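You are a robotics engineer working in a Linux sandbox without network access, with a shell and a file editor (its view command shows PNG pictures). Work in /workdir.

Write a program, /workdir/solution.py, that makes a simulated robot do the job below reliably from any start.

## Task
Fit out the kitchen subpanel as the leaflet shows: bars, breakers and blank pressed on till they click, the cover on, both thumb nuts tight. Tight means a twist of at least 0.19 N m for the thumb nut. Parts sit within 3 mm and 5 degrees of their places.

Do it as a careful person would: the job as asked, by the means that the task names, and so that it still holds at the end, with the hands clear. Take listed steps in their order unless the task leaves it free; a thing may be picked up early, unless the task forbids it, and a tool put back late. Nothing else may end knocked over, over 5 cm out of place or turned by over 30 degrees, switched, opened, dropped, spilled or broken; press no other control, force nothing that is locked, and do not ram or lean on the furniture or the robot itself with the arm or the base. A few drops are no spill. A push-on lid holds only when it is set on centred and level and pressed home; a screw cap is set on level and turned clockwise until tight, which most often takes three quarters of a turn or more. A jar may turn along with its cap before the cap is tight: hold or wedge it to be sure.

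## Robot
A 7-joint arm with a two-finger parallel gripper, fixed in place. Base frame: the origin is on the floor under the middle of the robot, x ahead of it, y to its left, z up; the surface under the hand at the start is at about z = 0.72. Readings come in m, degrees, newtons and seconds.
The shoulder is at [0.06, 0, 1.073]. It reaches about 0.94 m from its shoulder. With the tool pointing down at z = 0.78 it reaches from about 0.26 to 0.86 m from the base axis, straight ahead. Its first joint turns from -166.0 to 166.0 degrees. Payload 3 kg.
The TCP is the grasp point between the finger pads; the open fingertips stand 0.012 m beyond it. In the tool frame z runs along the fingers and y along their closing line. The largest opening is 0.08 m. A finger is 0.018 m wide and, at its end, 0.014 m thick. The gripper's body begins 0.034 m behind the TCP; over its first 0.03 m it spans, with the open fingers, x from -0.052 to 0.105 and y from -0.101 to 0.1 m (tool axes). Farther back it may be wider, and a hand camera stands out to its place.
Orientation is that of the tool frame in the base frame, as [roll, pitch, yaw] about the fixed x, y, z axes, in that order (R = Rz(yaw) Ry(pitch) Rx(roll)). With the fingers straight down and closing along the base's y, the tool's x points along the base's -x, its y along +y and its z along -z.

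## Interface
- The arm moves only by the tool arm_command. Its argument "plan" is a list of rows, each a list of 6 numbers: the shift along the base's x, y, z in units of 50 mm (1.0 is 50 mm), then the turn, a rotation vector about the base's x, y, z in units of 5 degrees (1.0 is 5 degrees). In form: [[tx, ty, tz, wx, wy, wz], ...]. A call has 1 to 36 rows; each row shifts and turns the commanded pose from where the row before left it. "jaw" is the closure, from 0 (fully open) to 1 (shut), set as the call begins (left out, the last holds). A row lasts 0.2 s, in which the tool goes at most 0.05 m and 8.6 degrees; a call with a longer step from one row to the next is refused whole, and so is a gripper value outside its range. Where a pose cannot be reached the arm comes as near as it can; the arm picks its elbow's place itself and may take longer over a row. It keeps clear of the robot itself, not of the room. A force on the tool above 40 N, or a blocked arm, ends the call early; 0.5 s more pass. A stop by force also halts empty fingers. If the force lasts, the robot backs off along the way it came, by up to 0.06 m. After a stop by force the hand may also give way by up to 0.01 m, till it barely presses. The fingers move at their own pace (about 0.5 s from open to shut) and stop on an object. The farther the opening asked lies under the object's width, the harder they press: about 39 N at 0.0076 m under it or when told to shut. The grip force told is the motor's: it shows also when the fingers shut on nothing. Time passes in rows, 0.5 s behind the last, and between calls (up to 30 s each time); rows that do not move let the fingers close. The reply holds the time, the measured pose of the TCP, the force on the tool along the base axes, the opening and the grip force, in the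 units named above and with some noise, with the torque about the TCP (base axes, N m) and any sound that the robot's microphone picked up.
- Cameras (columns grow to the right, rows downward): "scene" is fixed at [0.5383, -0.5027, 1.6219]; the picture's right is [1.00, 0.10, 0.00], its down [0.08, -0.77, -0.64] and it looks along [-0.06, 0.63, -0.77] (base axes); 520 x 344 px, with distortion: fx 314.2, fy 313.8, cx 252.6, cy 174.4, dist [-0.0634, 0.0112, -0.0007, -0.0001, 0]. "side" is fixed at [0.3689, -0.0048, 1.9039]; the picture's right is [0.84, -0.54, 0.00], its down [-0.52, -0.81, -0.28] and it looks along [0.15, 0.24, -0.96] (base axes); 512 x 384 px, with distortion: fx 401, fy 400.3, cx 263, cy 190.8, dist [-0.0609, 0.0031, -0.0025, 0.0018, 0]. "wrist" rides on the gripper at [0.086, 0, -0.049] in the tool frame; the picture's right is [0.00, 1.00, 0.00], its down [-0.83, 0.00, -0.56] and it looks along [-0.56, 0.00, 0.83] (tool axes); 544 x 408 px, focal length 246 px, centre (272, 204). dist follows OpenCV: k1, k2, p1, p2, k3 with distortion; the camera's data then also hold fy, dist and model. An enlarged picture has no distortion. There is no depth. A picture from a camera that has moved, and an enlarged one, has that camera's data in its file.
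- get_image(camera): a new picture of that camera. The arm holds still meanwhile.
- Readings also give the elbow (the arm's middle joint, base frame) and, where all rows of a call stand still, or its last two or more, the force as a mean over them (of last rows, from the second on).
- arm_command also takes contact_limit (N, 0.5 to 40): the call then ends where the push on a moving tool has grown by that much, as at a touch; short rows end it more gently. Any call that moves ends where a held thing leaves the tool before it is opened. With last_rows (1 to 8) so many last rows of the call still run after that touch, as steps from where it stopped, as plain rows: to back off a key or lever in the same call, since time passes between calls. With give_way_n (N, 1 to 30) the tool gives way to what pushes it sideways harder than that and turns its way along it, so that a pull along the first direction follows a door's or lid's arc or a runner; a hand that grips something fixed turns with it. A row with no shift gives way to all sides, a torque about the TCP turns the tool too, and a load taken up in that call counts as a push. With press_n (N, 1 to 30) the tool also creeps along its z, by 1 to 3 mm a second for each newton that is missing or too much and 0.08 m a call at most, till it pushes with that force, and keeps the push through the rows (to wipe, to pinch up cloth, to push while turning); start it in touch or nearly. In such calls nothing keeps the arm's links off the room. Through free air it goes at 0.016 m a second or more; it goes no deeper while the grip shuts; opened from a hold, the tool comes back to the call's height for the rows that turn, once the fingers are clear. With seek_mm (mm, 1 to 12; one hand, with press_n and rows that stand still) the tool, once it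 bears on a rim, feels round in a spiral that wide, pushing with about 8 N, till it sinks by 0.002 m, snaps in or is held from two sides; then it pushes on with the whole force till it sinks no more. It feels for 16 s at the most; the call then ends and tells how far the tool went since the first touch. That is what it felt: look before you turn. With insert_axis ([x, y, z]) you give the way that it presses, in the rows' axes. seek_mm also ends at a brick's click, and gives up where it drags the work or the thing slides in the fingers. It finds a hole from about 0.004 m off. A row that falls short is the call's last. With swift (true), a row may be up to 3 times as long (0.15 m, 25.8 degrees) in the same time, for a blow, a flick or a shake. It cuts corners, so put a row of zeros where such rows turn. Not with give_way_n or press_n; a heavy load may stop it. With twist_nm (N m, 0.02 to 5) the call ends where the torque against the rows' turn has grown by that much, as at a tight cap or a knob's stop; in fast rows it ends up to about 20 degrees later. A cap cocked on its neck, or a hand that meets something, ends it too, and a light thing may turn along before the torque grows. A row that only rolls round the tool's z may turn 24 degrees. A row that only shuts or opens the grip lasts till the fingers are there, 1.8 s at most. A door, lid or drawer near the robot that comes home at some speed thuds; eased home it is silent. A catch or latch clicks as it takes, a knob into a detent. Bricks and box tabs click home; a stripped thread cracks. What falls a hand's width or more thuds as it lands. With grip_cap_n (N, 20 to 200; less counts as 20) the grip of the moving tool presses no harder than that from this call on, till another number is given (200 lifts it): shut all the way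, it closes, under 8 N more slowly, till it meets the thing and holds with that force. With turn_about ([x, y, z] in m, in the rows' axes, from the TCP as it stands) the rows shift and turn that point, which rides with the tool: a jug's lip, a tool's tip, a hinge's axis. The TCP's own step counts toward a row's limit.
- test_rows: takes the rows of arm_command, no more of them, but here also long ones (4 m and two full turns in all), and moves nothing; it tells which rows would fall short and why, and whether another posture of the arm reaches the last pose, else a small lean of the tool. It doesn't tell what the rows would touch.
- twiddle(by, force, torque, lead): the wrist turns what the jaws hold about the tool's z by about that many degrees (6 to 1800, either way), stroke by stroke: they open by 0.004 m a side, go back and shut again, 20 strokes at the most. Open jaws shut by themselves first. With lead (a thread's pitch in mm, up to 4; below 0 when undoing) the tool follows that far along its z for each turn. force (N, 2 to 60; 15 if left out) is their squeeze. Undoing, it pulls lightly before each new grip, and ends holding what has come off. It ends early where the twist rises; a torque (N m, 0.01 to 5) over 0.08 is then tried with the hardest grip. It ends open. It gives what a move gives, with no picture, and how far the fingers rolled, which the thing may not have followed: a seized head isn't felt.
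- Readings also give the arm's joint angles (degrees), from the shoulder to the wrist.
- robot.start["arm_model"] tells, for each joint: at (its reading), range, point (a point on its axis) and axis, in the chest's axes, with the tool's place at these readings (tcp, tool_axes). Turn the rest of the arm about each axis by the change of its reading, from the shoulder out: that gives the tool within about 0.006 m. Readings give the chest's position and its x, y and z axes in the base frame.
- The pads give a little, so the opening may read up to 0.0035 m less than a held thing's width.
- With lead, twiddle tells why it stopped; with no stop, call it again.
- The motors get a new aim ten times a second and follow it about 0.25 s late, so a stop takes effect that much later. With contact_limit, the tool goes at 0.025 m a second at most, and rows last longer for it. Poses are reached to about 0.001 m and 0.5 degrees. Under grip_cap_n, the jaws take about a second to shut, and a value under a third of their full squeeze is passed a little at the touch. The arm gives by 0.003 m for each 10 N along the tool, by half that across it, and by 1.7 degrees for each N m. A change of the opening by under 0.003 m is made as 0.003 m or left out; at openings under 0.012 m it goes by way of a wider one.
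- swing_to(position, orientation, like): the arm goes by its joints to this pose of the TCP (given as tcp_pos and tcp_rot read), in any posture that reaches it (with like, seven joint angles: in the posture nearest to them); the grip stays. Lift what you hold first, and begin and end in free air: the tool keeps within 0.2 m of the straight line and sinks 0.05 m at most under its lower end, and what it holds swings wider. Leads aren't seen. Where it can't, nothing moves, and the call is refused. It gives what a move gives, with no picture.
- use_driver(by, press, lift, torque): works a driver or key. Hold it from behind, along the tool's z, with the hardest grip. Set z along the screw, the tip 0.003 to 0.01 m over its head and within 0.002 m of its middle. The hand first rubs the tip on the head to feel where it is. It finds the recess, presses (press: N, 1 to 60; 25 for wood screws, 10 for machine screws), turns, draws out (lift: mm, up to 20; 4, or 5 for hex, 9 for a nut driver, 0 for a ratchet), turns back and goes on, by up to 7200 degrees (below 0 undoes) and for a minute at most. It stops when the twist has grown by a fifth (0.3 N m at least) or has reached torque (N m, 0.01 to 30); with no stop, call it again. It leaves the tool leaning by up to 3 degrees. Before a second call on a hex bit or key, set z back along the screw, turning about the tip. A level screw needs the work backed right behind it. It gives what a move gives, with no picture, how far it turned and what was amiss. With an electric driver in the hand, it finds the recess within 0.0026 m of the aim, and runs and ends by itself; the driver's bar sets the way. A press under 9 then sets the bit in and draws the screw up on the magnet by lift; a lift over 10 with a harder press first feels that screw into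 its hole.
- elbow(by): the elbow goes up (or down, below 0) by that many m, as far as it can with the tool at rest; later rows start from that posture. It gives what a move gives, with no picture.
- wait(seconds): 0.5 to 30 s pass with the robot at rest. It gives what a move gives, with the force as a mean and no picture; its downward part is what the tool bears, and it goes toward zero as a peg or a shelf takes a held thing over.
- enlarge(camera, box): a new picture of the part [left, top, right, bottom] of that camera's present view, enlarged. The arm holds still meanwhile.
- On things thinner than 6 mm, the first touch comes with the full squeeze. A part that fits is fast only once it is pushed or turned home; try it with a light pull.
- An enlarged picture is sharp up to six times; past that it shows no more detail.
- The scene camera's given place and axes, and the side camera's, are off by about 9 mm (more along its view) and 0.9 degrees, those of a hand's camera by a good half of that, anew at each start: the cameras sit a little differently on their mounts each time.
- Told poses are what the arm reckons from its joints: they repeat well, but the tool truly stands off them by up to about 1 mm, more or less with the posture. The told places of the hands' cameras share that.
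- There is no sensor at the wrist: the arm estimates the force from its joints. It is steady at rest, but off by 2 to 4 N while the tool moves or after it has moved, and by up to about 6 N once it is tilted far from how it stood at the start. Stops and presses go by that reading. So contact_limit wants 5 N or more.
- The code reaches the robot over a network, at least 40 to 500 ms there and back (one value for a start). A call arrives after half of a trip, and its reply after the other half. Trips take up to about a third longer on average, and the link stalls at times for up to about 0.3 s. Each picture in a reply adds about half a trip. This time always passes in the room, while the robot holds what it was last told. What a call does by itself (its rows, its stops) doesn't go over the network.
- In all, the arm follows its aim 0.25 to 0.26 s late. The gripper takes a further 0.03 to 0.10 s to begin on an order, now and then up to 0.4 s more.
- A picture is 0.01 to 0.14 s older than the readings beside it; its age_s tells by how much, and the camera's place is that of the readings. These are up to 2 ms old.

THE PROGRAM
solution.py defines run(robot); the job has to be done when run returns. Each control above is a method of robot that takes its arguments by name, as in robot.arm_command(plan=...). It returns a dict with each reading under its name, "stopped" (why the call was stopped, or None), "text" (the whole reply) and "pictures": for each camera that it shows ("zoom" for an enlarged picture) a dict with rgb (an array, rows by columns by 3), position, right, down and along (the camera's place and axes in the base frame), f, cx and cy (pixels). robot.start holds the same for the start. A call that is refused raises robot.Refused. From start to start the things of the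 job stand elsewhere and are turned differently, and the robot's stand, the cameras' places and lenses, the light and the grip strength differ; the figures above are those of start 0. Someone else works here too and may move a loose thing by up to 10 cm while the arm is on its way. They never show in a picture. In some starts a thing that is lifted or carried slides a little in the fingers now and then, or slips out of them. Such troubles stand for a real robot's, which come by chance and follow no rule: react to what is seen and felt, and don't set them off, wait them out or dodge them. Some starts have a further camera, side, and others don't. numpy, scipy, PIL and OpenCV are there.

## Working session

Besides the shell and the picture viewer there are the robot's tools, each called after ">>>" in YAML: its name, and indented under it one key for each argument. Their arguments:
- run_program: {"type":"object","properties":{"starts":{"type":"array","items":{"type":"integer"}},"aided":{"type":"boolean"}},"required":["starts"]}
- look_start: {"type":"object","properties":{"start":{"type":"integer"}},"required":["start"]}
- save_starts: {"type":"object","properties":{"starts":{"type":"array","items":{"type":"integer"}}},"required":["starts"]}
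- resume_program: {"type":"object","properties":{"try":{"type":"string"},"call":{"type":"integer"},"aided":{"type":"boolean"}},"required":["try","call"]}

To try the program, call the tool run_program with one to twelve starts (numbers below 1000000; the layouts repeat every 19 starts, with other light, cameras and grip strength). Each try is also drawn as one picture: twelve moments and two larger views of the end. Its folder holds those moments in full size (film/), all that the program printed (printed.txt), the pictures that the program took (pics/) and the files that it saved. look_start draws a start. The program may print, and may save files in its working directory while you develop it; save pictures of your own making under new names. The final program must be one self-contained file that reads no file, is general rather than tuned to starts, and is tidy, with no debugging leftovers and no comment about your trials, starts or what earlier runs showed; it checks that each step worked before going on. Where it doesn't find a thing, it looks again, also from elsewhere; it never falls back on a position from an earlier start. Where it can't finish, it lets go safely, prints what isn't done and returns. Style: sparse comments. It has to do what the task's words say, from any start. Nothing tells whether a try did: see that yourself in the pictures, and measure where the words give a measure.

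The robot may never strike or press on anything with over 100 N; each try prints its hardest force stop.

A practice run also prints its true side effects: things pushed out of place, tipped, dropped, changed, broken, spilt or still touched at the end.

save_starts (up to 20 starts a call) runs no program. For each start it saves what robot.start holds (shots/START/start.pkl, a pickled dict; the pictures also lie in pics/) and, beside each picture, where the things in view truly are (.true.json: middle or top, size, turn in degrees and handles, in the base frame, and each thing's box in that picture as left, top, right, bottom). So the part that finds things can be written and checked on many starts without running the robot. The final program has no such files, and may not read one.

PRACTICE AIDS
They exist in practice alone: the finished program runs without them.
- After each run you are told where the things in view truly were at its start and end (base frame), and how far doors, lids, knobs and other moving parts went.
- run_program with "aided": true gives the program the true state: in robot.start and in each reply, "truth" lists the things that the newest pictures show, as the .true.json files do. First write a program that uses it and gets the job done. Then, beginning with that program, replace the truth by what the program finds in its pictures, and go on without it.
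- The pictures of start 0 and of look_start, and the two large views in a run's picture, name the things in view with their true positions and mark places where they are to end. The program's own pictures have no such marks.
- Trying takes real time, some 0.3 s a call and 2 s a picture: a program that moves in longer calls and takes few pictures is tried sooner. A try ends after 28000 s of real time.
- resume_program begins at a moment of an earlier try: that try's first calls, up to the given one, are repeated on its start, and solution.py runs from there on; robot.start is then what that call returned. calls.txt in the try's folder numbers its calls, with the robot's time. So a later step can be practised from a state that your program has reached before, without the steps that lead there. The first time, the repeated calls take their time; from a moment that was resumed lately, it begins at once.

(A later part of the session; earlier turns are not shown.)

```bash
cd /workdir; cat src/c_fit.py src/d_seek.py
```

```text
# ---------------------------------------------------------------- pictures

class View:
    """A picture of the wrist camera. The mount's correction is shared by all views."""

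    def __init__(self, picture, tool, gap, mount):
        self.rgb = np.asarray(picture['rgb'], np.float32)
        self.smooth = cv2.GaussianBlur(np.sqrt(self.rgb + 8) * 16, (0, 0), 0.8)
        self.f, self.middle = picture['f'], np.array([picture['cx'], picture['cy']]) - 0.5
        axes = np.c_[picture['right'], picture['down'], picture['along']]
        self.told = frame(Rotation.from_matrix(axes).as_matrix(), picture['position'])
        self.tool, self.gap, self.mount = tool, gap, mount
        self.size = np.array(self.rgb.shape[1::-1])
        self.maps = None

    @property
    def pose(self):
        return self.told @ self.mount

    def pixels(self, local):
        return self.f * local[..., :2] / local[..., 2:].clip(1e-3) + self.middle

    def project(self, points):
        return self.pixels(apply(inv(self.pose), points))

    def inside(self, uv, margin=0):
        return ((uv > margin) & (uv < self.size - 1 - margin)).all(-1)

    def on_plane(self, uv, z):
        pose = self.pose
        rays = np.c_[(np.atleast_2d(uv) - self.middle) / self.f, np.ones(np.size(uv) // 2)] @ pose[:3, :3].T
        return pose[:3, 3] + rays * ((z - pose[2, 3]) / rays[:, 2:].clip(None, -1e-3))

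    def blocked(self, points, others):
        """Which of the points lie behind the fingers or behind one of others, given as (shape, pose)."""
        eye = self.pose[:3, 3]
        hidden = np.zeros(len(points), bool)
        if len(points):
            rays = unit(points - eye)
            for shape, T in list(others) + fingers(self.tool, self.gap):
                to = apply(T, shape.centre) - eye
                near = np.linalg.norm(np.cross(rays, to), axis=1) < shape.radius + 2 * MM
                if near.any():
                    back = inv(T)
                    hidden[near] |= shape.hides(apply(back, points[near]), apply(back, eye), 0.8 * MM)
        return hidden


def sample(image, uv):
    flat = uv.reshape(-1, uv.shape[-2], 2).astype(np.float32)
    out = cv2.remap(image, flat, None, cv2.INTER_LINEAR, borderMode=cv2.BORDER_REPLICATE)
    return out.reshape(uv.shape[:-1] + image.shape[2:])


class Edges:
    """The edges of a shape that one view shows, and where they are found in it."""

    def __init__(self, view, shape, T, others):
        self.view, self.shape = view, shape
        index = shape.outline(apply(inv(T), view.pose[:3, 3]))
        world = apply(T, shape.points[index])
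        keep = view.inside(view.project(world), 4)
        keep[keep] = ~view.blocked(world[keep], others)
        self.index = index[keep]

    def search(self, T, reach):
        """Looks across each edge, as far as reach (m), for the strongest step."""
        view = self.view
        M = inv(view.pose) @ T
        local = apply(M, self.shape.points[self.index])
        uv = view.pixels(local)
        along = view.pixels(local + self.shape.tangents[self.index] @ M[:3, :3].T * 1e-4) - uv
        self.scale = view.f / local[:, 2]
        lengthwise = np.linalg.norm(along, axis=1) / (1e-4 * self.scale)
        along = unit(along + 1e-12)
        self.normal = along[:, ::-1] * [1, -1]
        pixels = max(reach * np.median(self.scale), 1.5)
        steps = np.arange(-np.ceil(pixels) - 2, np.ceil(pixels) + 3)
        grid = uv[:, None] + steps[:, None] * self.normal[:, None]
        profile = sum(sample(view.smooth, grid + k * along[:, None]) for k in (-1.5, 0, 1.5)) / 3
        slope = np.linalg.norm(profile[:, 2:] - profile[:, :-2], axis=2) / 2
        mid = slope[:, 1:-1]
        peaks = (mid >= slope[:, :-2]) & (mid > slope[:, 2:])
        merit = peaks * np.sqrt(mid) * np.exp(-0.5 * (steps[2:-2] / (0.7 * pixels)) ** 2)
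        k, rows = merit.argmax(1) + 1, np.arange(len(uv))
        a, b, c = slope[rows, k - 1], slope[rows, k], slope[rows, k + 1]
        offset = steps[k + 1] + (0.5 * (a - c) / np.minimum(a - 2 * b + c, -1e-6)).clip(-0.5, 0.5)
        self.found = uv + offset[:, None] * self.normal
        self.weight = (merit.max(1) > 0) * (lengthwise > 0.25) * ((b - 1.5) / 8).clip(0, 1)
        self.sigma = max(0.3 * pixels, 0.5)

    def equations(self, T):
        """Misfits (pixels) and their rates by a twist of the shape and by one of the camera."""
        M = inv(self.view.pose) @ T
        points = self.shape.points[self.index]
        local = apply(M, points)
        misfit = ((self.found - self.view.pixels(local)) * self.normal).sum(1)
        pull = np.c_[self.normal, -(self.normal * local[:, :2]).sum(1) / local[:, 2]] * (self.view.f / local[:, 2:])
        own = pull @ M[:3, :3]
        weight = self.weight / (1 + (misfit / self.sigma) ** 2) ** 2 / self.sigma ** 2
        return misfit, weight, np.c_[own, np.cross(points, own)], -np.c_[pull, np.cross(local, pull)]

    def agreement(self, T):
        """Per point, how well an edge of the picture lies on the model's."""
        misfit = self.equations(T)[0]
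        return (self.weight > 0.1) * (abs(misfit) < np.maximum(0.9, 0.45 * MM * self.scale))


def slack(xy, z, tilt, yaw):
    """How far (mm, degrees) a pose may be off along and about the base's axes."""
    return np.r_[np.array([xy, xy, z]) * MM, np.radians([tilt, tilt, yaw])]


def fit(views, shape, T, loose, reaches=(4, 2, 1, 0.6), others=(), axes=np.eye(3)):
    """Moves the shape onto the edges in the views. Gives the pose and the share of edge points that agree."""
    start, edges = T, []
    basis = np.kron(np.eye(2), axes.T @ T[:3, :3])
    prior = basis.T @ np.diag(loose ** -2.0) @ basis * 20
    for reach in reaches:
        edges = [e for e in (Edges(v, shape, T, others) for v in views) if len(e.index) > 8]
        for _ in range(2):
            for e in edges:
                e.search(T, reach * MM)
            for _ in range(2):
                H, g = prior.copy(), -prior @ untwist(inv(start) @ T)
                for e in edges:
                    misfit, weight, J, _ = e.equations(T)
                    H += J.T @ (J * weight[:, None])
                    g += J.T @ (weight * misfit)
                T = T @ twist(np.linalg.solve(H, g))
    return T, np.concatenate([e.agreement(T) for e in edges]).mean() if edges else 0.0


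def calibrate(views, shape, T):
    """Fits the camera's mount and a fixed shape's pose together; each view may be off a little besides."""
    mount, start, told = views[0].mount, T, [v.told for v in views]
    sizes = [slack(30, 1, 0.01, 10), slack(8, 8, 0.5, 0.5)] + [slack(0.1, 0.1, 0.015, 0.015)] * len(views)
    prior = np.diag(np.concatenate(sizes) ** -2.0)
    for reach in (18, 14, 10, 7, 5, 3, 2, 1.2, 0.8, 0.6):
        edges = [Edges(v, shape, T, ()) for v in views]
        for _ in range(4):
            off = [inv(start) @ T, mount] + [inv(U) @ v.told for U, v in zip(told, views)]
            H, g = prior.copy(), -prior @ np.concatenate([untwist(U) for U in off])
            for i, e in enumerate(edges):
                if len(e.index) > 8:
                    e.search(T, reach * MM)
                    misfit, weight, J, C = e.equations(T)
                    A = np.zeros((len(misfit), len(g)))
                    A[:, :12], A[:, 12 + 6 * i:18 + 6 * i] = np.c_[J, C], C
                    H += A.T @ (A * weight[:, None])
                    g += A.T @ (weight * misfit)
            steps = [twist(v) for v in np.linalg.solve(H, g).reshape(-1, 6)]
            T, mount[:] = T @ steps[0], mount @ steps[1]
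            for view, step in zip(views, steps[2:]):
                view.told = view.told @ step
    return T, np.concatenate([e.agreement(T) for e in edges if len(e.index) > 8]).mean()


# ---------------------------------------------------------------- finding things by their tones

def ramp(v, zero, one):
    return ((v - zero) / (one - zero)).clip(0, 1)


def bench_colour(pixels, percentile):
    """The colour of the bench top among the pixels, to undo the camera's cast and brightness."""
    r, g, b = pixels.T
    warmth = (r - b) / (r + 1)
    woody = (r > g) & (g > b) & (r > 70) & (warmth < 0.6)
    return np.median(pixels[woody & (warmth > np.percentile(warmth[woody], percentile))], 0)


def tone_maps(rgb, wood):
    """Per pixel, how much it looks like each tone."""
    rgb = cv2.GaussianBlur(rgb, (0, 0), 0.6)
    gain = np.float32([1.0, 0.83, 0.62] / wood)
    glare = ramp(rgb.max(2, keepdims=True), 235, 255)
    hue, sat, val = cv2.split(cv2.cvtColor(rgb * (gain * (1 - glare) + gain.mean() * glare), cv2.COLOR_RGB2HSV))

    def band(centre, full, none):
        return ramp(abs(wrap(hue - centre)), none, full)

    lit = ramp(val, 0.15, 0.28)
    maps = {
        WOOD: band(33, 9, 18) * ramp(sat, 0.16, 0.26) * ramp(sat, 0.62, 0.52) * ramp(val, 0.3, 0.5),
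        DARK: np.maximum(ramp(val, 0.62, 0.42) * ramp(sat, 0.42, 0.26), ramp(val, 0.26, 0.16)),
        RED: band(0, 9, 17) * ramp(sat, 0.35, 0.55) * lit,
        BLUE: band(220, 20, 35) * ramp(sat, 0.25, 0.42) * lit,
        GREEN: band(128, 30, 50) * ramp(sat, 0.2, 0.35) * lit,
        YELLOW: band(50, 8, 15) * ramp(sat, 0.42, 0.58) * ramp(val, 0.3, 0.5),
        COPPER: band(20, 7, 14) * ramp(sat, 0.44, 0.58) * lit,
        BRASS: np.maximum(band(42, 11, 19) * ramp(sat, 0.52, 0.66) * lit,
                          band(54, 10, 16) * ramp(sat, 0.06, 0.15) * ramp(val, 1.1, 1.25)),
        WHITE: ramp(sat, 0.24, 0.14) * ramp(val, 0.75, 1.0),
        GREY: ramp(sat, 0.24, 0.14) * ramp(val, 0.3, 0.45)}
    maps[DULL] = np.maximum(maps[DARK], maps[GREY])
    return np.dstack([maps[tone] for tone in range(len(maps))])


def look_up(view, points, tones):
    uv = view.project(points)
    column, row = np.moveaxis(uv.round().astype(int).clip(0, view.size - 1), -1, 0)
    return view.maps[row, column, tones], view.inside(uv)


def likeness(views, kind, T, others, offsets=np.zeros((1, 3)), ground=None):
    """How well the tones in the views fit a part at T, for each offset. Bare bench should show round it."""
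    shape = kind.shape
    points, tones = shape.spots, shape.tones
    if ground is not None:
        corners = apply(T, shape.corners)
        ring = np.linspace(0, 2 * np.pi, 24, endpoint=False)
        out = np.c_[np.cos(ring), np.sin(ring), np.zeros(24)]
        outer = corners[(corners @ out.T).argmax(0)]
        halo = np.vstack([outer, (outer + np.roll(outer, 1, 0)) / 2]) + np.vstack([out, out]) * (4 * MM + 0.06 * shape.radius)
        halo[:, 2] = ground
        points, tones = np.vstack([points, apply(inv(T), halo)]), np.r_[tones, np.full(48, WOOD)]
    world = apply(T, points)
    groups, mirrors = np.unique(tones), np.zeros(len(tones), bool)
    if kind is NEUTRAL_BAR:
        mirrors[:len(shape.spots)] = (shape.tones == DULL) & (shape.normals @ T[2, :3] < 0.5)
    total, count = np.zeros((len(offsets), len(groups))), np.zeros((len(offsets), len(groups)))
    for view in views:
        eye = apply(inv(T), view.pose[:3, 3])
        facing = np.ones(len(points))
        facing[:len(shape.spots)] = (unit(eye - shape.spots) * shape.normals).sum(1)
        index = np.flatnonzero((facing > 0.15) & ~mirrors)
        index = index[~shape.hides(points[index], eye, -0.05 * MM)]
        index = index[~view.blocked(world[index], others)]
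        value, inside = look_up(view, world[index] + offsets[:, None], tones[index])
        member = (tones[index, None] == groups) * facing[index, None]
        total += (value * inside) @ member
        count += inside @ member
    weight = np.where(groups == WOOD, 0.6, 1.0)
    shown = count / (count + 1.5) if kind in BARS else np.ones_like(count)
    return (total / (count + 1.5)) @ weight / ((0.3 + 0.7 * shown) @ weight)


def anchors(view, kind, others, ground):
    """Places at which the view shows much of the kind's tone, with their strength."""
    scale = view.f / max(view.pose[2, 3] - ground, 0.05)
    sigma = kind.blur * scale
    shrink = max(1.0, sigma / 2)
    tone = cv2.resize(view.maps[..., kind.tone], None, fx=1 / shrink, fy=1 / shrink, interpolation=cv2.INTER_AREA)
    near, far = (cv2.GaussianBlur(tone, (0, 0), k * sigma / shrink, borderType=cv2.BORDER_REPLICATE) for k in (1, 4))
    tone = near - far if kind.tone in (GREY, DARK) else near
    floor = 0.03 if kind is PANEL else 0.2
    rows, columns = np.nonzero((tone >= cv2.dilate(tone, np.ones((7, 7)))) & (tone > floor))
    height = np.median(kind.shape.spots[kind.shape.tones == kind.tone, 2])
    places = view.on_plane((np.c_[columns, rows] + 0.5) * shrink - 0.5, ground + (height if len(kind.rests) == 1 else 0.02))
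    free = ~view.blocked(places, others)
    return list(zip(tone[rows, columns][free], [view] * free.sum(), places[free]))


def settle(views, kind, T, others, ground, reaches):
    """Fits a part that rests on a level surface; gives how well it fits (0 to 1) and its pose."""
    T, agreement = fit(views, kind.shape, T, slack(10, 1, 0.3, 10), reaches, others)
    return 0.65 * likeness(views, kind, T, others, ground=ground)[0] + 0.35 * agreement, T


def showing(views, place, others, count):
    """The views that show a place largest."""
    place = np.array([place])
    good = [v for v in views if v.inside(v.project(place), 10)[0] and not v.blocked(place + [0, 0, 0.01], others)[0]]
    return sorted(good, key=lambda v: np.linalg.norm(place - v.pose[:3, 3]) ** 2 / v.f)[:count]


def poses_near(views, kind, place, others, ground):
    """The best poses of a part whose tone shows at place."""
    shape = kind.shape
    stride = shape.radius / 14 if shape.radius > 0.1 else 4 * MM
    steps = np.arange(-4, 5) * stride
    offsets = np.array([(x, y, 0) for x in steps for y in steps])
    coloured = shape.spots[shape.tones == kind.tone]
    hubs = [coloured[coloured[:, 1] > 0].mean(0) if kind is COVER else coloured.mean(0)]
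    period = 360 if kind is COVER else kind.period
    trials = []
    for rest, yaw, hub in itertools.product(kind.rests, np.arange(0, period, 6 if shape.radius > 0.1 else 12), hubs):
        T = raised(spin(EZ, yaw) @ rest, ground)
        T[:2, 3] += place[:2] - apply(T, hub)[:2]
        scores = likeness(views[:2], kind, T, others, offsets, ground)
        trials.append((scores.max(), shift(*offsets[scores.argmax()]) @ T))
    trials.sort(key=lambda trial: -trial[0])
    chosen = []
    for score, T in trials:
        if score > max(0.35, trials[0][0] - 0.12) and len(chosen) < 4 and all(apart(T, U)[1] > 20 for U in chosen):
            chosen.append(T)
    reaches = (16, 10, 6, 4, 2, 1) if shape.radius > 0.1 else (5, 3, 2, 1)
    return [settle(views, kind, T, others, ground, reaches) for T in chosen]


def toggle_shows(views, kind, T):
    """How dark the views are where the toggle of a breaker at T would be."""
    toggle, values = kind.shape.solids[2], []
    spots = [(p, n) for p, n in toggle.surface(1.5 * MM) if p[2] > 0.062]
    points, normals = np.array(spots).transpose(1, 0, 2)
    for view in views:
        facing = (unit(apply(inv(T), view.pose[:3, 3]) - points) * normals).sum(1) > 0.2
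        world = apply(T, points[facing])
        value, inside = look_up(view, world[~view.blocked(world, [(kind.shape, T)])], DARK)
        values += list(value[inside])
    return np.sum(values) / (len(values) + 2)


def centred(kind, rest):
    """A part in one of its rests with its middle over the origin."""
    return shift(*-apply(kind.rests[rest], kind.shape.centre)[:2]) @ kind.rests[rest]


def polish(views, kind, T, others, ground):
    """Refits a part, minding that a bar looks alike along its length and a breaker from both ends."""
    guesses = [T]
    if kind in BARS:
        middle = shift(*apply(T, kind.shape.centre)[:2], ground) @ spin(EZ, heading(T[:3, 0]))
        guesses = [middle @ shift(x=d * MM) @ spin(EZ, yaw) @ centred(kind, rest)
                   for d in (0, -5, 5, -11, 11, -17, 17, -23, 23) for rest, yaw in ((0, 0), (1, 0), (1, 180))]
    reaches = (10, 6, 4, 2, 1, 0.6) if kind is COVER else (4, 2.5, 1.5, 1, 0.6)
    score, T = max((settle(views, kind, U, others, ground, reaches) for U in guesses), key=lambda f: f[0])
    if kind in BREAKERS:
        turned = settle(views, kind, T @ spin(EZ, 180), others, ground, (1.5, 1, 0.6))
        return max((score, T), turned, key=lambda f: f[0] + 0.5 * toggle_shows(views, kind, f[1]))
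    return score, T


def overlaps(kind, T, others):
    inner = apply(T, kind.shape.centre + 0.7 * (kind.shape.spots - kind.shape.centre))
    return any((shape.depth(apply(inv(U), inner)) < 0).mean() > 0.05 for shape, U in others)


def seek(views, kind, others, ground, wanted=1, allowed=lambda place: True):
    """Up to wanted parts of a kind in the views, as (score, pose), best first."""
    leads = [a for v in views for a in anchors(v, kind, others, ground) if allowed(a[2])]
    places = np.array([place for _, _, place in leads]).reshape(-1, 3)
    reach = max(0.015, kind.shape.radius / 3)
    strengths = np.array([strength for strength, _, _ in leads])
    support = [strength + 0.3 * np.sqrt(strengths[np.linalg.norm(places - place, axis=1) < reach].sum())
               for strength, _, place in leads]
    tried, found = [], []
    for i in np.argsort(support)[::-1]:
        _, view, place = leads[i]
        if len(tried) < 5 + 4 * wanted and all(np.linalg.norm(place - p) > reach for p in tried):
            tried.append(place)
            best = [view] + [v for v in showing(views, place, others, 3) if v is not view][:2]
            for _, T in poses_near(best, kind, place, others, ground):
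                if not overlaps(kind, T, others):
                    found.append(settle(showing(views, apply(T, kind.shape.centre), others, 6) or best, kind, T, others, ground, (2, 1)))
    chosen = []
    for score, T in sorted(found, key=lambda f: -f[0]):
        if score > 0.4 and not overlaps(kind, T, [(kind.shape, U) for _, U in chosen]):
            chosen.append((score, T))
    return chosen[:wanted]


def find_leaflet(views, panel):
    """The leaflet stands behind the panel and roughly faces the way it does."""
    grid = np.array([(x, y, 0) for x in np.arange(-0.42, 0.43, 0.02) for y in np.arange(0.12, 0.42, 0.012)])
    offsets, trials = grid @ panel[:3, :3].T, []
    for yaw in range(-45, 46, 5):
        T = panel @ spin(EZ, yaw)
        scores = likeness(views, LEAFLET, T, (), offsets, panel[2, 3])
        trials.append((scores.max(), shift(*offsets[scores.argmax()]) @ T))
    best = max(trials, key=lambda trial: trial[0])[1]
    fits = [settle(views, LEAFLET, best @ shift(x=d), [(PANEL.bulk, panel)], panel[2, 3], (24, 16, 10, 6, 4, 2))
            for d in np.arange(-0.16, 0.17, 0.04)]
    return max(fits, key=lambda f: f[0])[1]
```

```bash
cd /workdir; cat src/e_arm.py src/f_world.py src/g_look.py
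```

```text
# ---------------------------------------------------------------- the arm

OPEN, SHUT = 0.08, 0.0


class Trouble(Exception):
    """A step that did not work out."""


class NoWay(Trouble):
    """A move that was not begun."""


class Linkage:
    """The arm's joints. Postures are sought with the elbow on top."""

    def __init__(self, reading):
        model = reading['arm_model']
        chest = frame(np.array(reading['chest axes']).T, reading['chest position'])
        self.at, self.points = np.array(model['at']), apply(chest, model['point'])
        self.axes = unit(np.array(model['axis']) @ chest[:3, :3].T)
        self.tool = chest @ frame(Rotation.from_matrix(np.array(model['tool_axes']).T).as_matrix(), model['tcp'])
        self.shoulder = self.points[0]
        self.limits = np.array(model['range']) + [1.5, -1.5]
        self.easy = self.limits + np.array([[7], [7], [110], [2], [60], [2.5], [4]]) * [1, -1]
        self.easy[3, 0] = 36

    def forward(self, q):
        """Tool poses, joint places and joint axes for rows of joint angles."""
        q = np.atleast_2d(q)
        T, points, axes = np.tile(np.eye(4), (len(q), 1, 1)), [], []
        for point, axis, angle in zip(self.points, self.axes, np.radians(q - self.at).T):
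            points.append(T[:, :3, :3] @ point + T[:, :3, 3])
            axes.append(T[:, :3, :3] @ axis)
            K = np.cross(np.eye(3), axis)
            step = np.tile(np.eye(4), (len(q), 1, 1))
            step[:, :3, :3] += np.sin(angle)[:, None, None] * K + (1 - np.cos(angle))[:, None, None] * (K @ K)
            step[:, :3, 3] = point - step[:, :3, :3] @ point
            T = T @ step
        return T @ self.tool, np.stack(points, 1), np.stack(axes, 1)

    def solve(self, poses, start=None):
        """Joint angles for tool poses, and which they reach: well within the joints' ranges, or else from start on."""
        poses = np.reshape(poses, (-1, 4, 4))
        q = np.tile([0.0, 20, 0, 110, 0, 55, 0] if start is None else start, (len(poses), 1))
        limits = self.easy if start is None else self.limits
        if start is None:
            q[:, 0] = heading((poses[:, :3, 3] - 0.2 * poses[:, :3, 2] - self.shoulder).T)
            q[:, 6] = wrap(q[:, 0] - heading(poses[:, :3, 1].T) + 135) - 45
        for _ in range(25):
            tool, points, axes = self.forward(q)
            turn = Rotation.from_matrix(poses[:, :3, :3] @ tool[:, :3, :3].transpose(0, 2, 1)).as_rotvec()
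            error = np.c_[poses[:, :3, 3] - tool[:, :3, 3], 0.3 * turn]
            J = np.concatenate([np.cross(axes, tool[:, None, :3, 3] - points), 0.3 * axes], 2)
            J[:, 2] *= 0.5
            step = J @ np.linalg.solve(J.transpose(0, 2, 1) @ J + 2e-4 * np.eye(6), error[..., None])
            step[:, 2] *= 0.5
            q = (q + np.degrees(step[..., 0]).clip(-12, 12)).clip(*limits.T)
        return q, np.linalg.norm(error, axis=1) < 0.5 * MM

    def strain(self, postures):
        """How far (degrees) postures come within 20 degrees of the ends of the joints' ranges."""
        return (20 - np.minimum(postures - self.limits[:, 0], self.limits[:, 1] - postures)).clip(0).sum(-1)

    def bearing(self, point):
        return heading(point - self.shoulder)


class Arm:
    """The robot's controls, in terms of tool poses."""

    def __init__(self, robot):
        self.robot, self.linkage, self.mount = robot, Linkage(robot.start), np.eye(4)
        self.note(robot.start)
        self.aim = self.tool
        picture = robot.start['pictures']['wrist']
        self.camera = inv(self.tool) @ View(picture, self.tool, self.gap, self.mount).told
        self.frame_size = np.array(picture['rgb'].shape[1::-1])
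        self.focal = picture['f']

    def note(self, reply):
        self.reply = reply
        self.tool = frame(Rotation.from_euler('xyz', reply['tcp_rot'], degrees=True).as_matrix(), reply['tcp_pos'])
        self.q, self.gap = np.array(reply['joint angles']), reply['finger_gap']
        self.force = np.array(reply.get('mean force', reply['wrist_force']))
        if reply['stopped']:
            self.aim = self.tool
        return reply['stopped']

    def follow(self, poses, stride=0.035, turn=7.0, rest=0, **options):
        """Goes through the poses in straight lines. Gives the reason if it is stopped."""
        rows = []
        for T in poses:
            move = T[:3, 3] - self.aim[:3, 3]
            swing = Rotation.from_matrix(T[:3, :3] @ self.aim[:3, :3].T).as_rotvec(degrees=True)
            count = int(max(np.linalg.norm(move) / stride, np.linalg.norm(swing) / turn)) + 1
            rows += [np.r_[move / 0.05 / count, swing / 5 / count].tolist()] * count
            self.aim = T
        rows += [[0.0] * 6] * rest
        for i in range(0, len(rows), 36):
            if self.note(self.robot.arm_command(plan=rows[i:i + 36], **options)):
                break
        return self.reply['stopped']

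    def swing(self, goal, posture):
        """Goes to a pose with all joints turning evenly, in stages."""
        stages = int((abs(posture - self.q) / [45, 45, 45, 60, 90, 90, 170]).max()) + 1
        path = np.linspace(self.q, posture, stages + 1)[1:]
        for q, T in zip(path, list(self.linkage.forward(path)[0][:-1]) + [goal]):
            angles = Rotation.from_matrix(T[:3, :3]).as_euler('xyz', degrees=True)
            try:
                reply = self.robot.swing_to(position=T[:3, 3].tolist(), orientation=angles.tolist(), like=q.tolist())
                self.aim = T
                self.note(reply)
            except self.robot.Refused:
                self.follow(self.linkage.forward(np.linspace(self.q, q, 12)[1:])[0])
            if self.reply['stopped']:
                break
        return self.reply['stopped']

    def hold_still(self, rows=3, **options):
        return self.note(self.robot.arm_command(plan=[[0.0] * 6] * rows, **options))

    def press(self, force, **options):
        """Pushes along the tool; gives what was heard. The arm gives under the push, so its aim then lies beyond it."""
        self.hold_still(6, press_n=force, **options)
        along = self.tool[:3, 2]
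        self.aim = shift(*(along * max(0.0, -self.force @ along) * 0.3 * MM)) @ self.tool
        return self.heard

    @property
    def heard(self):
        return ''.join(line for line in self.reply['text'].splitlines() if line.startswith('heard'))

    def jaws(self, gap, **options):
        self.hold_still(3, jaw=float(np.clip(1 - gap / OPEN, 0, 1)), **options)

    def gaze(self, target, distance, yaw, tilt=0.0, roll=0.0):
        """The tool pose from which the camera looks at target."""
        T = spin(EZ, yaw) @ spin(EY, tilt) @ spin(EX, roll) @ DOWN
        return shift(*(target - apply(T @ self.camera, [0, 0, distance]))) @ T

    def view(self, around=None):
        """A picture; enlarged to just hold the points around, if these are given."""
        zoom = 1.0
        if around is not None:
            local = apply(inv(self.tool @ self.camera @ self.mount), around)
            uv = (self.focal * local[:, :2] / local[:, 2:].clip(0.01) + self.frame_size / 2).clip(0, self.frame_size)
            zoom = min(4.0, (self.frame_size / (np.ptp(uv, axis=0) + 1)).min())
        if zoom < 1.2:
            picture = self.robot.get_image(camera='wrist')['pictures']['wrist']
        else:
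            half = self.frame_size / zoom / 2
            middle = ((uv.min(0) + uv.max(0)) / 2).clip(half, self.frame_size - half)
            corners = np.r_[middle - half, middle + half].round().astype(int).tolist()
            picture = self.robot.enlarge(camera='wrist', box=corners)['pictures']['zoom']
        return View(picture, self.tool, self.gap, self.mount)


# ---------------------------------------------------------------- what stands on the bench

class Thing:
    def __init__(self, kind, pose):
        self.kind, self.pose, self.fitted = kind, pose, False

    @property
    def centre(self):
        return apply(self.pose, self.kind.shape.centre)

    @property
    def rest(self):
        return int(np.argmax([R[2, :3] @ self.pose[2, :3] for R in self.kind.rests]))


class Obstacles:
    """Tells how much room the hand, a held part and the arm have."""

    def __init__(self, bodies, panel):
        self.points = np.vstack([apply(T, shape.cloud) for shape, T in bodies])
        self.tree, self.to_bench = cKDTree(self.points), inv(panel)

    def room(self, shape, T, most):
        near = self.points[self.tree.query_ball_point(apply(T, shape.centre), shape.radius + most)]
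        return shape.distance(apply(inv(T), near), most)

    def overhead(self, shape, T):
        """Height over the bench, or distance from the wall if that is less."""
        corners = apply(self.to_bench @ T, shape.corners)
        return min(corners[:, 2].min(), BENCH[1, 1] - corners[:, 1].max())

    def hand_room(self, tool, gap, most):
        """The fingers may come close to the bench."""
        rooms = [self.room(shape, T, most) for shape, T in fingers(tool, gap) + [(PALM, tool)]]
        low = min(self.overhead(shape, T) for shape, T in fingers(tool, gap))
        return min(rooms + [self.overhead(PALM, tool), most if low > MM else low - MM])

    def arm_room(self, joints):
        """For the joint places of one posture."""
        balls = np.vstack([np.linspace(joints[3], joints[4], 7), (joints[4] + joints[6]) / 2])
        local = apply(self.to_bench, balls)
        nearest = self.tree.query(balls, distance_upper_bound=0.2)[0]
        return np.min([nearest, local[:, 2], BENCH[1, 1] - local[:, 1]]) - 0.075


class Mover:
    """Knows where things are and takes the arm between them."""

    def __init__(self, robot):
        self.arm = Arm(robot)
        self.linkage = self.arm.linkage
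        self.panel, self.things = None, []
        self.held, self.in_hand, self.width = None, None, 0.0
        self.wood, self.missed_at, self.phantoms = None, [], []

    @property
    def ground(self):
        return self.panel[2, 3]

    def bodies(self, *without):
        rest = [t for t in self.things if t is not self.held and t not in without]
        return [(PANEL.bulk, self.panel)] + [(t.kind.bulk, t.pose) for t in rest]

    def obstacles(self, *without):
        return Obstacles(self.bodies(*without) + [(STAND, UPRIGHT)], self.panel)

    def is_clear(self, obstacles, tool, joints, margin):
        if self.held:
            shape, T = self.held.kind.bulk, tool @ self.in_hand
            if min(obstacles.room(shape, T, margin), obstacles.overhead(shape, T)) < margin:
                return False
        return obstacles.hand_room(tool, self.arm.gap, margin) >= margin and obstacles.arm_room(joints) >= margin

    def over(self, T, height, start=None):
        """A reachable pose above T, with its posture."""
        out = unit((T[:3, 3] - self.linkage.shoulder) * [1, 1, 0])
        lift = max(0.0, self.ground + height - T[2, 3])
        poses = [shift(*(lift * EZ + d * lift * out)) @ T for d in (0, 0.2, -0.2, 0.45, -0.45, 0.8, -0.8)]
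        postures, reached = self.linkage.solve(poses, start)
        return (poses[reached.argmax()], postures[reached.argmax()]) if reached.any() else (None, None)

    def travel(self, goal):
        """Up, across and down to goal, no higher than is needed."""
        arm, obstacles = self.arm, self.obstacles()
        for height in (0.0, 0.10, 0.13, 0.16, 0.19, 0.23, 0.28, 0.34, 0.40, 0.46):
            (start, first), (end, last) = self.over(arm.aim, height, arm.q), self.over(goal, height)
            if start is None or end is None:
                continue
            rises = apart(start, arm.aim)[0] > MM
            path = np.linspace(first, last, int(abs(last - first).max() / 3) + 2)
            tools, joints, _ = self.linkage.forward(path)
            if all(self.is_clear(obstacles, T, j, 0.022) for T, j in zip(tools, joints)):
                stopped = rises and arm.follow([start])
                stopped = stopped or arm.swing(end, last)
                stopped = stopped or (apart(end, goal)[0] > 0.1 * MM and arm.follow([goal]))
                if stopped or apart(arm.tool, goal)[0] > 5 * MM:
                    raise Trouble(f'the arm did not arrive ({stopped})')
                return
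        raise NoWay('there is no free way')


# ---------------------------------------------------------------- looking

class Looker(Mover):
    """Finds the panel and the parts."""

    def view(self, around=None):
        view = self.arm.view(around)
        view.maps = tone_maps(view.rgb, self.wood)
        return view

    def sweep(self, height, tilt):
        """Pictures of all that lies before the robot, taken from well above it."""
        arm, views = self.arm, []
        bearings = [-75, -45, -15, 15, 45, 75, 100]
        for bearing in bearings[::-1] if self.linkage.bearing(arm.tool[:3, 3]) > 12 else bearings:
            T = spin(EZ, bearing) @ spin(EY, tilt) @ DOWN
            eye = self.linkage.shoulder + apply(spin(EZ, bearing), [0.42, 0, height])
            T[:3, 3] = eye - apply(T, arm.camera[:3, 3])
            arm.swing(T, self.linkage.solve(T)[0][0])
            views.append(arm.view())
        self.wood = bench_colour(np.vstack([v.rgb.reshape(-1, 3) for v in views]), 60)
        for view in views:
            view.maps = tone_maps(view.rgb, self.wood)
        return views

    def panel_views(self):
        """Close views of the panel from several sides."""
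        middle, front = apply(self.panel, [0, 0, 0.03]), heading(self.panel[:3, 1])
        ways = [(-120, 0, 0), (-85, 25, 0), (-45, -8, 12), (0, 32, 0), (0, -12, 0), (45, 5, -15), (85, 25, 0), (125, 0, 0)]
        poses = [self.arm.gaze(middle, 0.25, front + yaw, tilt, roll) for yaw, tilt, roll in ways]
        views = []
        for T, reached in zip(poses, self.linkage.solve(poses)[1]):
            if reached:
                with contextlib.suppress(NoWay):
                    self.travel(T)
                    views.append(self.view(apply(self.panel, PANEL.shape.corners)))
        return views

    def measure_panel(self, views):
        """The row of slots repeats, so the fit is begun at several places along it."""
        guesses = [fit(views, PANEL.shape, self.panel @ shift(x=d * MM), slack(20, 5, 0.5, 5), (10, 6, 4, 3))[0]
                   for d in (0, -18, 18, -36, 36, -56, 56)]
        guesses.sort(key=lambda T: -likeness(views, PANEL, T, (), ground=T[2, 3])[0])
        told = [v.told for v in views]
        for guess in guesses:
            level = shift(*guess[:2, 3], self.ground) @ spin(EZ, heading(guess[:, 0]))
            T, agreement = calibrate(views, PANEL.shape, level)
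            if agreement > 0.68:
                self.panel = T
                return True
            self.arm.mount[:] = np.eye(4)
            for view, U in zip(views, told):
                view.told = U
        return False

    def find_panel(self):
        """Finds the panel and, by it, where the camera truly sits. Gives the views taken."""
        level = 0.72
        for height, tilt in ((0.15, 12), (0.10, 24), (0.20, 2)):
            far = self.sweep(height, tilt)
            for _, self.panel in seek(far, PANEL, [], level, 2):
                if apply(inv(self.panel), self.linkage.shoulder)[1] > 0:
                    self.panel = self.panel @ shift(y=0.04) @ spin(EZ, 180)
                self.things = [Thing(LEAFLET, find_leaflet(far, self.panel))]
                near = self.panel_views()
                if len(near) > 3 and self.measure_panel(near):
                    self.measure_wood(far)
                    self.things = [Thing(LEAFLET, find_leaflet(far, self.panel))]
                    return far
        self.panel = None
        raise Trouble('the panel is not to be found')

    def measure_wood(self, views):
        spots = [(x, y, 0) for x in np.arange(-0.6, 0.6, 0.02) for y in np.arange(-0.18, 0.2, 0.02) if abs(x) > 0.2]
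        pixels = []
        for view in views:
            uv = view.project(apply(self.panel, spots))
            column, row = uv[view.inside(uv, 2)].astype(int).T
            pixels.append(view.rgb[row, column])
        self.wood = bench_colour(np.vstack(pixels), 25)
        for view in views:
            view.maps = tone_maps(view.rgb, self.wood)

    def vantage(self, target, distance, thing=None, unlike=()):
        """A pose from which the camera sees target freely, from above if it can, or else from another side."""
        arm, obstacles, others = self.arm, self.obstacles(), self.bodies(thing)
        ways = list(itertools.product((1, 1.25, 1.6), range(0, 360, 30), (34, 22, 10, -2, -14)))
        poses = [arm.gaze(target, distance * k, yaw, tilt) for k, yaw, tilt in ways]
        postures, reached = self.linkage.solve(poses)
        costs = np.array([60 * k - 0.7 * tilt for k, _, tilt in ways]) + 0.07 * abs(postures - arm.q).sum(1)
        eyes = np.array([apply(T, arm.camera[:3, 3]) for T in poses])
        for view in unlike:
            costs += 60 * (unit(eyes - target) @ unit(view.pose[:3, 3] - target) > 0.9)
        joints = self.linkage.forward(postures)[1]
        marks = target[None] if thing is None else apply(thing.pose, thing.kind.shape.spots[::5])
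        best, least = None, np.inf
        for i in np.argsort(costs):
            if reached[i] and costs[i] < least and self.is_clear(obstacles, poses[i], joints[i], 0.03):
                hidden = np.any([shape.hides(apply(inv(T), marks), apply(inv(T), eyes[i])) for shape, T in others], 0)
                if costs[i] + 80 * hidden.mean() < least:
                    best, least = poses[i], costs[i] + 80 * hidden.mean()
        if best is None:
            raise NoWay('there is no place to look from')
        return best

    def survey(self, distance, xs, ys):
        views = []
        for i, x in enumerate(xs):
            for y in ys[::-1] if i % 2 else ys:
                with contextlib.suppress(NoWay):
                    self.travel(self.vantage(apply(self.panel, [x, y, 0.01]), distance))
                    views.append(self.view())
        return views

    def on_bench(self, place):
        spot = apply(inv(self.panel), place)[:2]
        return (spot > BENCH[0] - 0.04).all() and (spot < BENCH[1] - [-0.03, 0.05]).all()

    def lacking(self):
        return [kind for kind, count in STOCK.items() if sum(t.kind is kind for t in self.things) < count]

    def take_stock(self, views, least):
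        """Adds the parts that are still lacking, as far as the views show them."""
        for kind in self.lacking():
            wanted = STOCK[kind] - sum(t.kind is kind for t in self.things)
            false = np.reshape([place for sort, place in self.phantoms if sort is kind], (-1, 3))

            def allowed(place):
                return self.on_bench(place) and (np.linalg.norm(false - place, axis=1) > 0.6 * kind.shape.radius).all()

            for _, T in seek(views, kind, self.bodies(), self.ground, wanted, allowed):
                near = showing(views, apply(T, kind.shape.centre), self.bodies(), 4) or views
                score, T = polish(near, kind, T, self.bodies(), self.ground)
                if score > least:
                    self.things.append(Thing(kind, T))

    def recheck(self, view, *known):
        """Forgets the loose things that are not where the view should show them; tells whether all are."""
        gone = []
        for thing in self.things:
            if thing.kind in STOCK and not thing.fitted and thing is not self.held and thing not in known:
                others, spots = self.bodies(thing), apply(thing.pose, thing.kind.shape.spots)
                seen = view.inside(view.project(spots), 5) & ~view.blocked(spots, others)
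                if seen.mean() > (0.5 if thing.kind is COVER else 0.85):
                    ground = self.ground
                    score, T = settle([view], thing.kind, thing.pose, others, ground, (3, 1.5, 1))
                    if score < 0.42:
                        gone.append(thing)
                    elif score > 0.7 and np.linalg.norm(thing.centre - view.pose[:3, 3]) < 0.3:
                        thing.pose = T
        for thing in gone:
            self.forget(thing)
        if gone:
            self.take_stock([view], 0.6)
        return not gone

    def forget(self, thing):
        self.things.remove(thing)
        self.missed_at.append(thing.centre)

    def search(self, kind):
        """Looks for what is lacking: where it was last seen, and for a part of this kind all over the bench."""
        while self.lacking() and self.missed_at:
            place, views = self.missed_at.pop(), []
            for distance in (0.3, 0.25):
                with contextlib.suppress(NoWay):
                    if self.lacking():
                        self.travel(self.vantage(place * [1, 1, 0] + (self.ground + 0.01) * EZ, distance, unlike=views))
                        views.append(self.view())
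                        self.recheck(views[-1])
                        self.take_stock(views, 0.58)
        self.missed_at = []
        for distance, step, ys, least in ((0.36, 0.25, (-0.07, 0.18), 0.6), (0.25, 0.16, (-0.15, 0.02, 0.18, 0.34), 0.52)):
            if not self.loose(kind):
                self.take_stock(self.survey(distance, np.arange(-0.5, 0.52, step), ys), least)
        if not self.loose(kind):
            self.phantoms = []
            raise Trouble(f'the {kind.name} is not to be found')

    def loose(self, kind):
        return [t for t in self.things if t.kind is kind and not t.fitted]

    def inspect(self, thing):
        """A close look at a thing and its neighbours. Tells whether it is there; if not, it is forgotten."""
        kind, close = thing.kind, []
        for least in (0.72, 0.62, 0.56):
            self.travel(self.vantage(thing.centre, 0.3 if kind is COVER else 0.2, thing, close))
            wide = self.view()
            self.recheck(wide, thing)
            others = self.bodies(thing)
            score, T = polish([wide], kind, thing.pose, others, self.ground)
            if score < 0.7:
                for _, U in seek([wide], kind, others, self.ground, 1, lambda p: np.linalg.norm(p - thing.centre) < 0.3):
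                    score, T = max((score, T), polish([wide], kind, U, others, self.ground), key=lambda f: f[0])
            if score > 0.5 and np.linalg.norm(apply(T, kind.shape.centre) - thing.centre) > 0.03:
                thing.pose, close = T, []
                continue
            around = apply(T, kind.shape.centre) + box(1, 1, 0.4).corners / MM * (kind.shape.radius + 0.012)
            close.append(wide if kind is COVER else self.view(around))
            score, T = polish(close, kind, T, others, self.ground)
            if score > 0.55:
                thing.pose = T
            if score > least:
                return True
        self.forget(thing)
        self.phantoms.append((kind, thing.centre))
        return False
```

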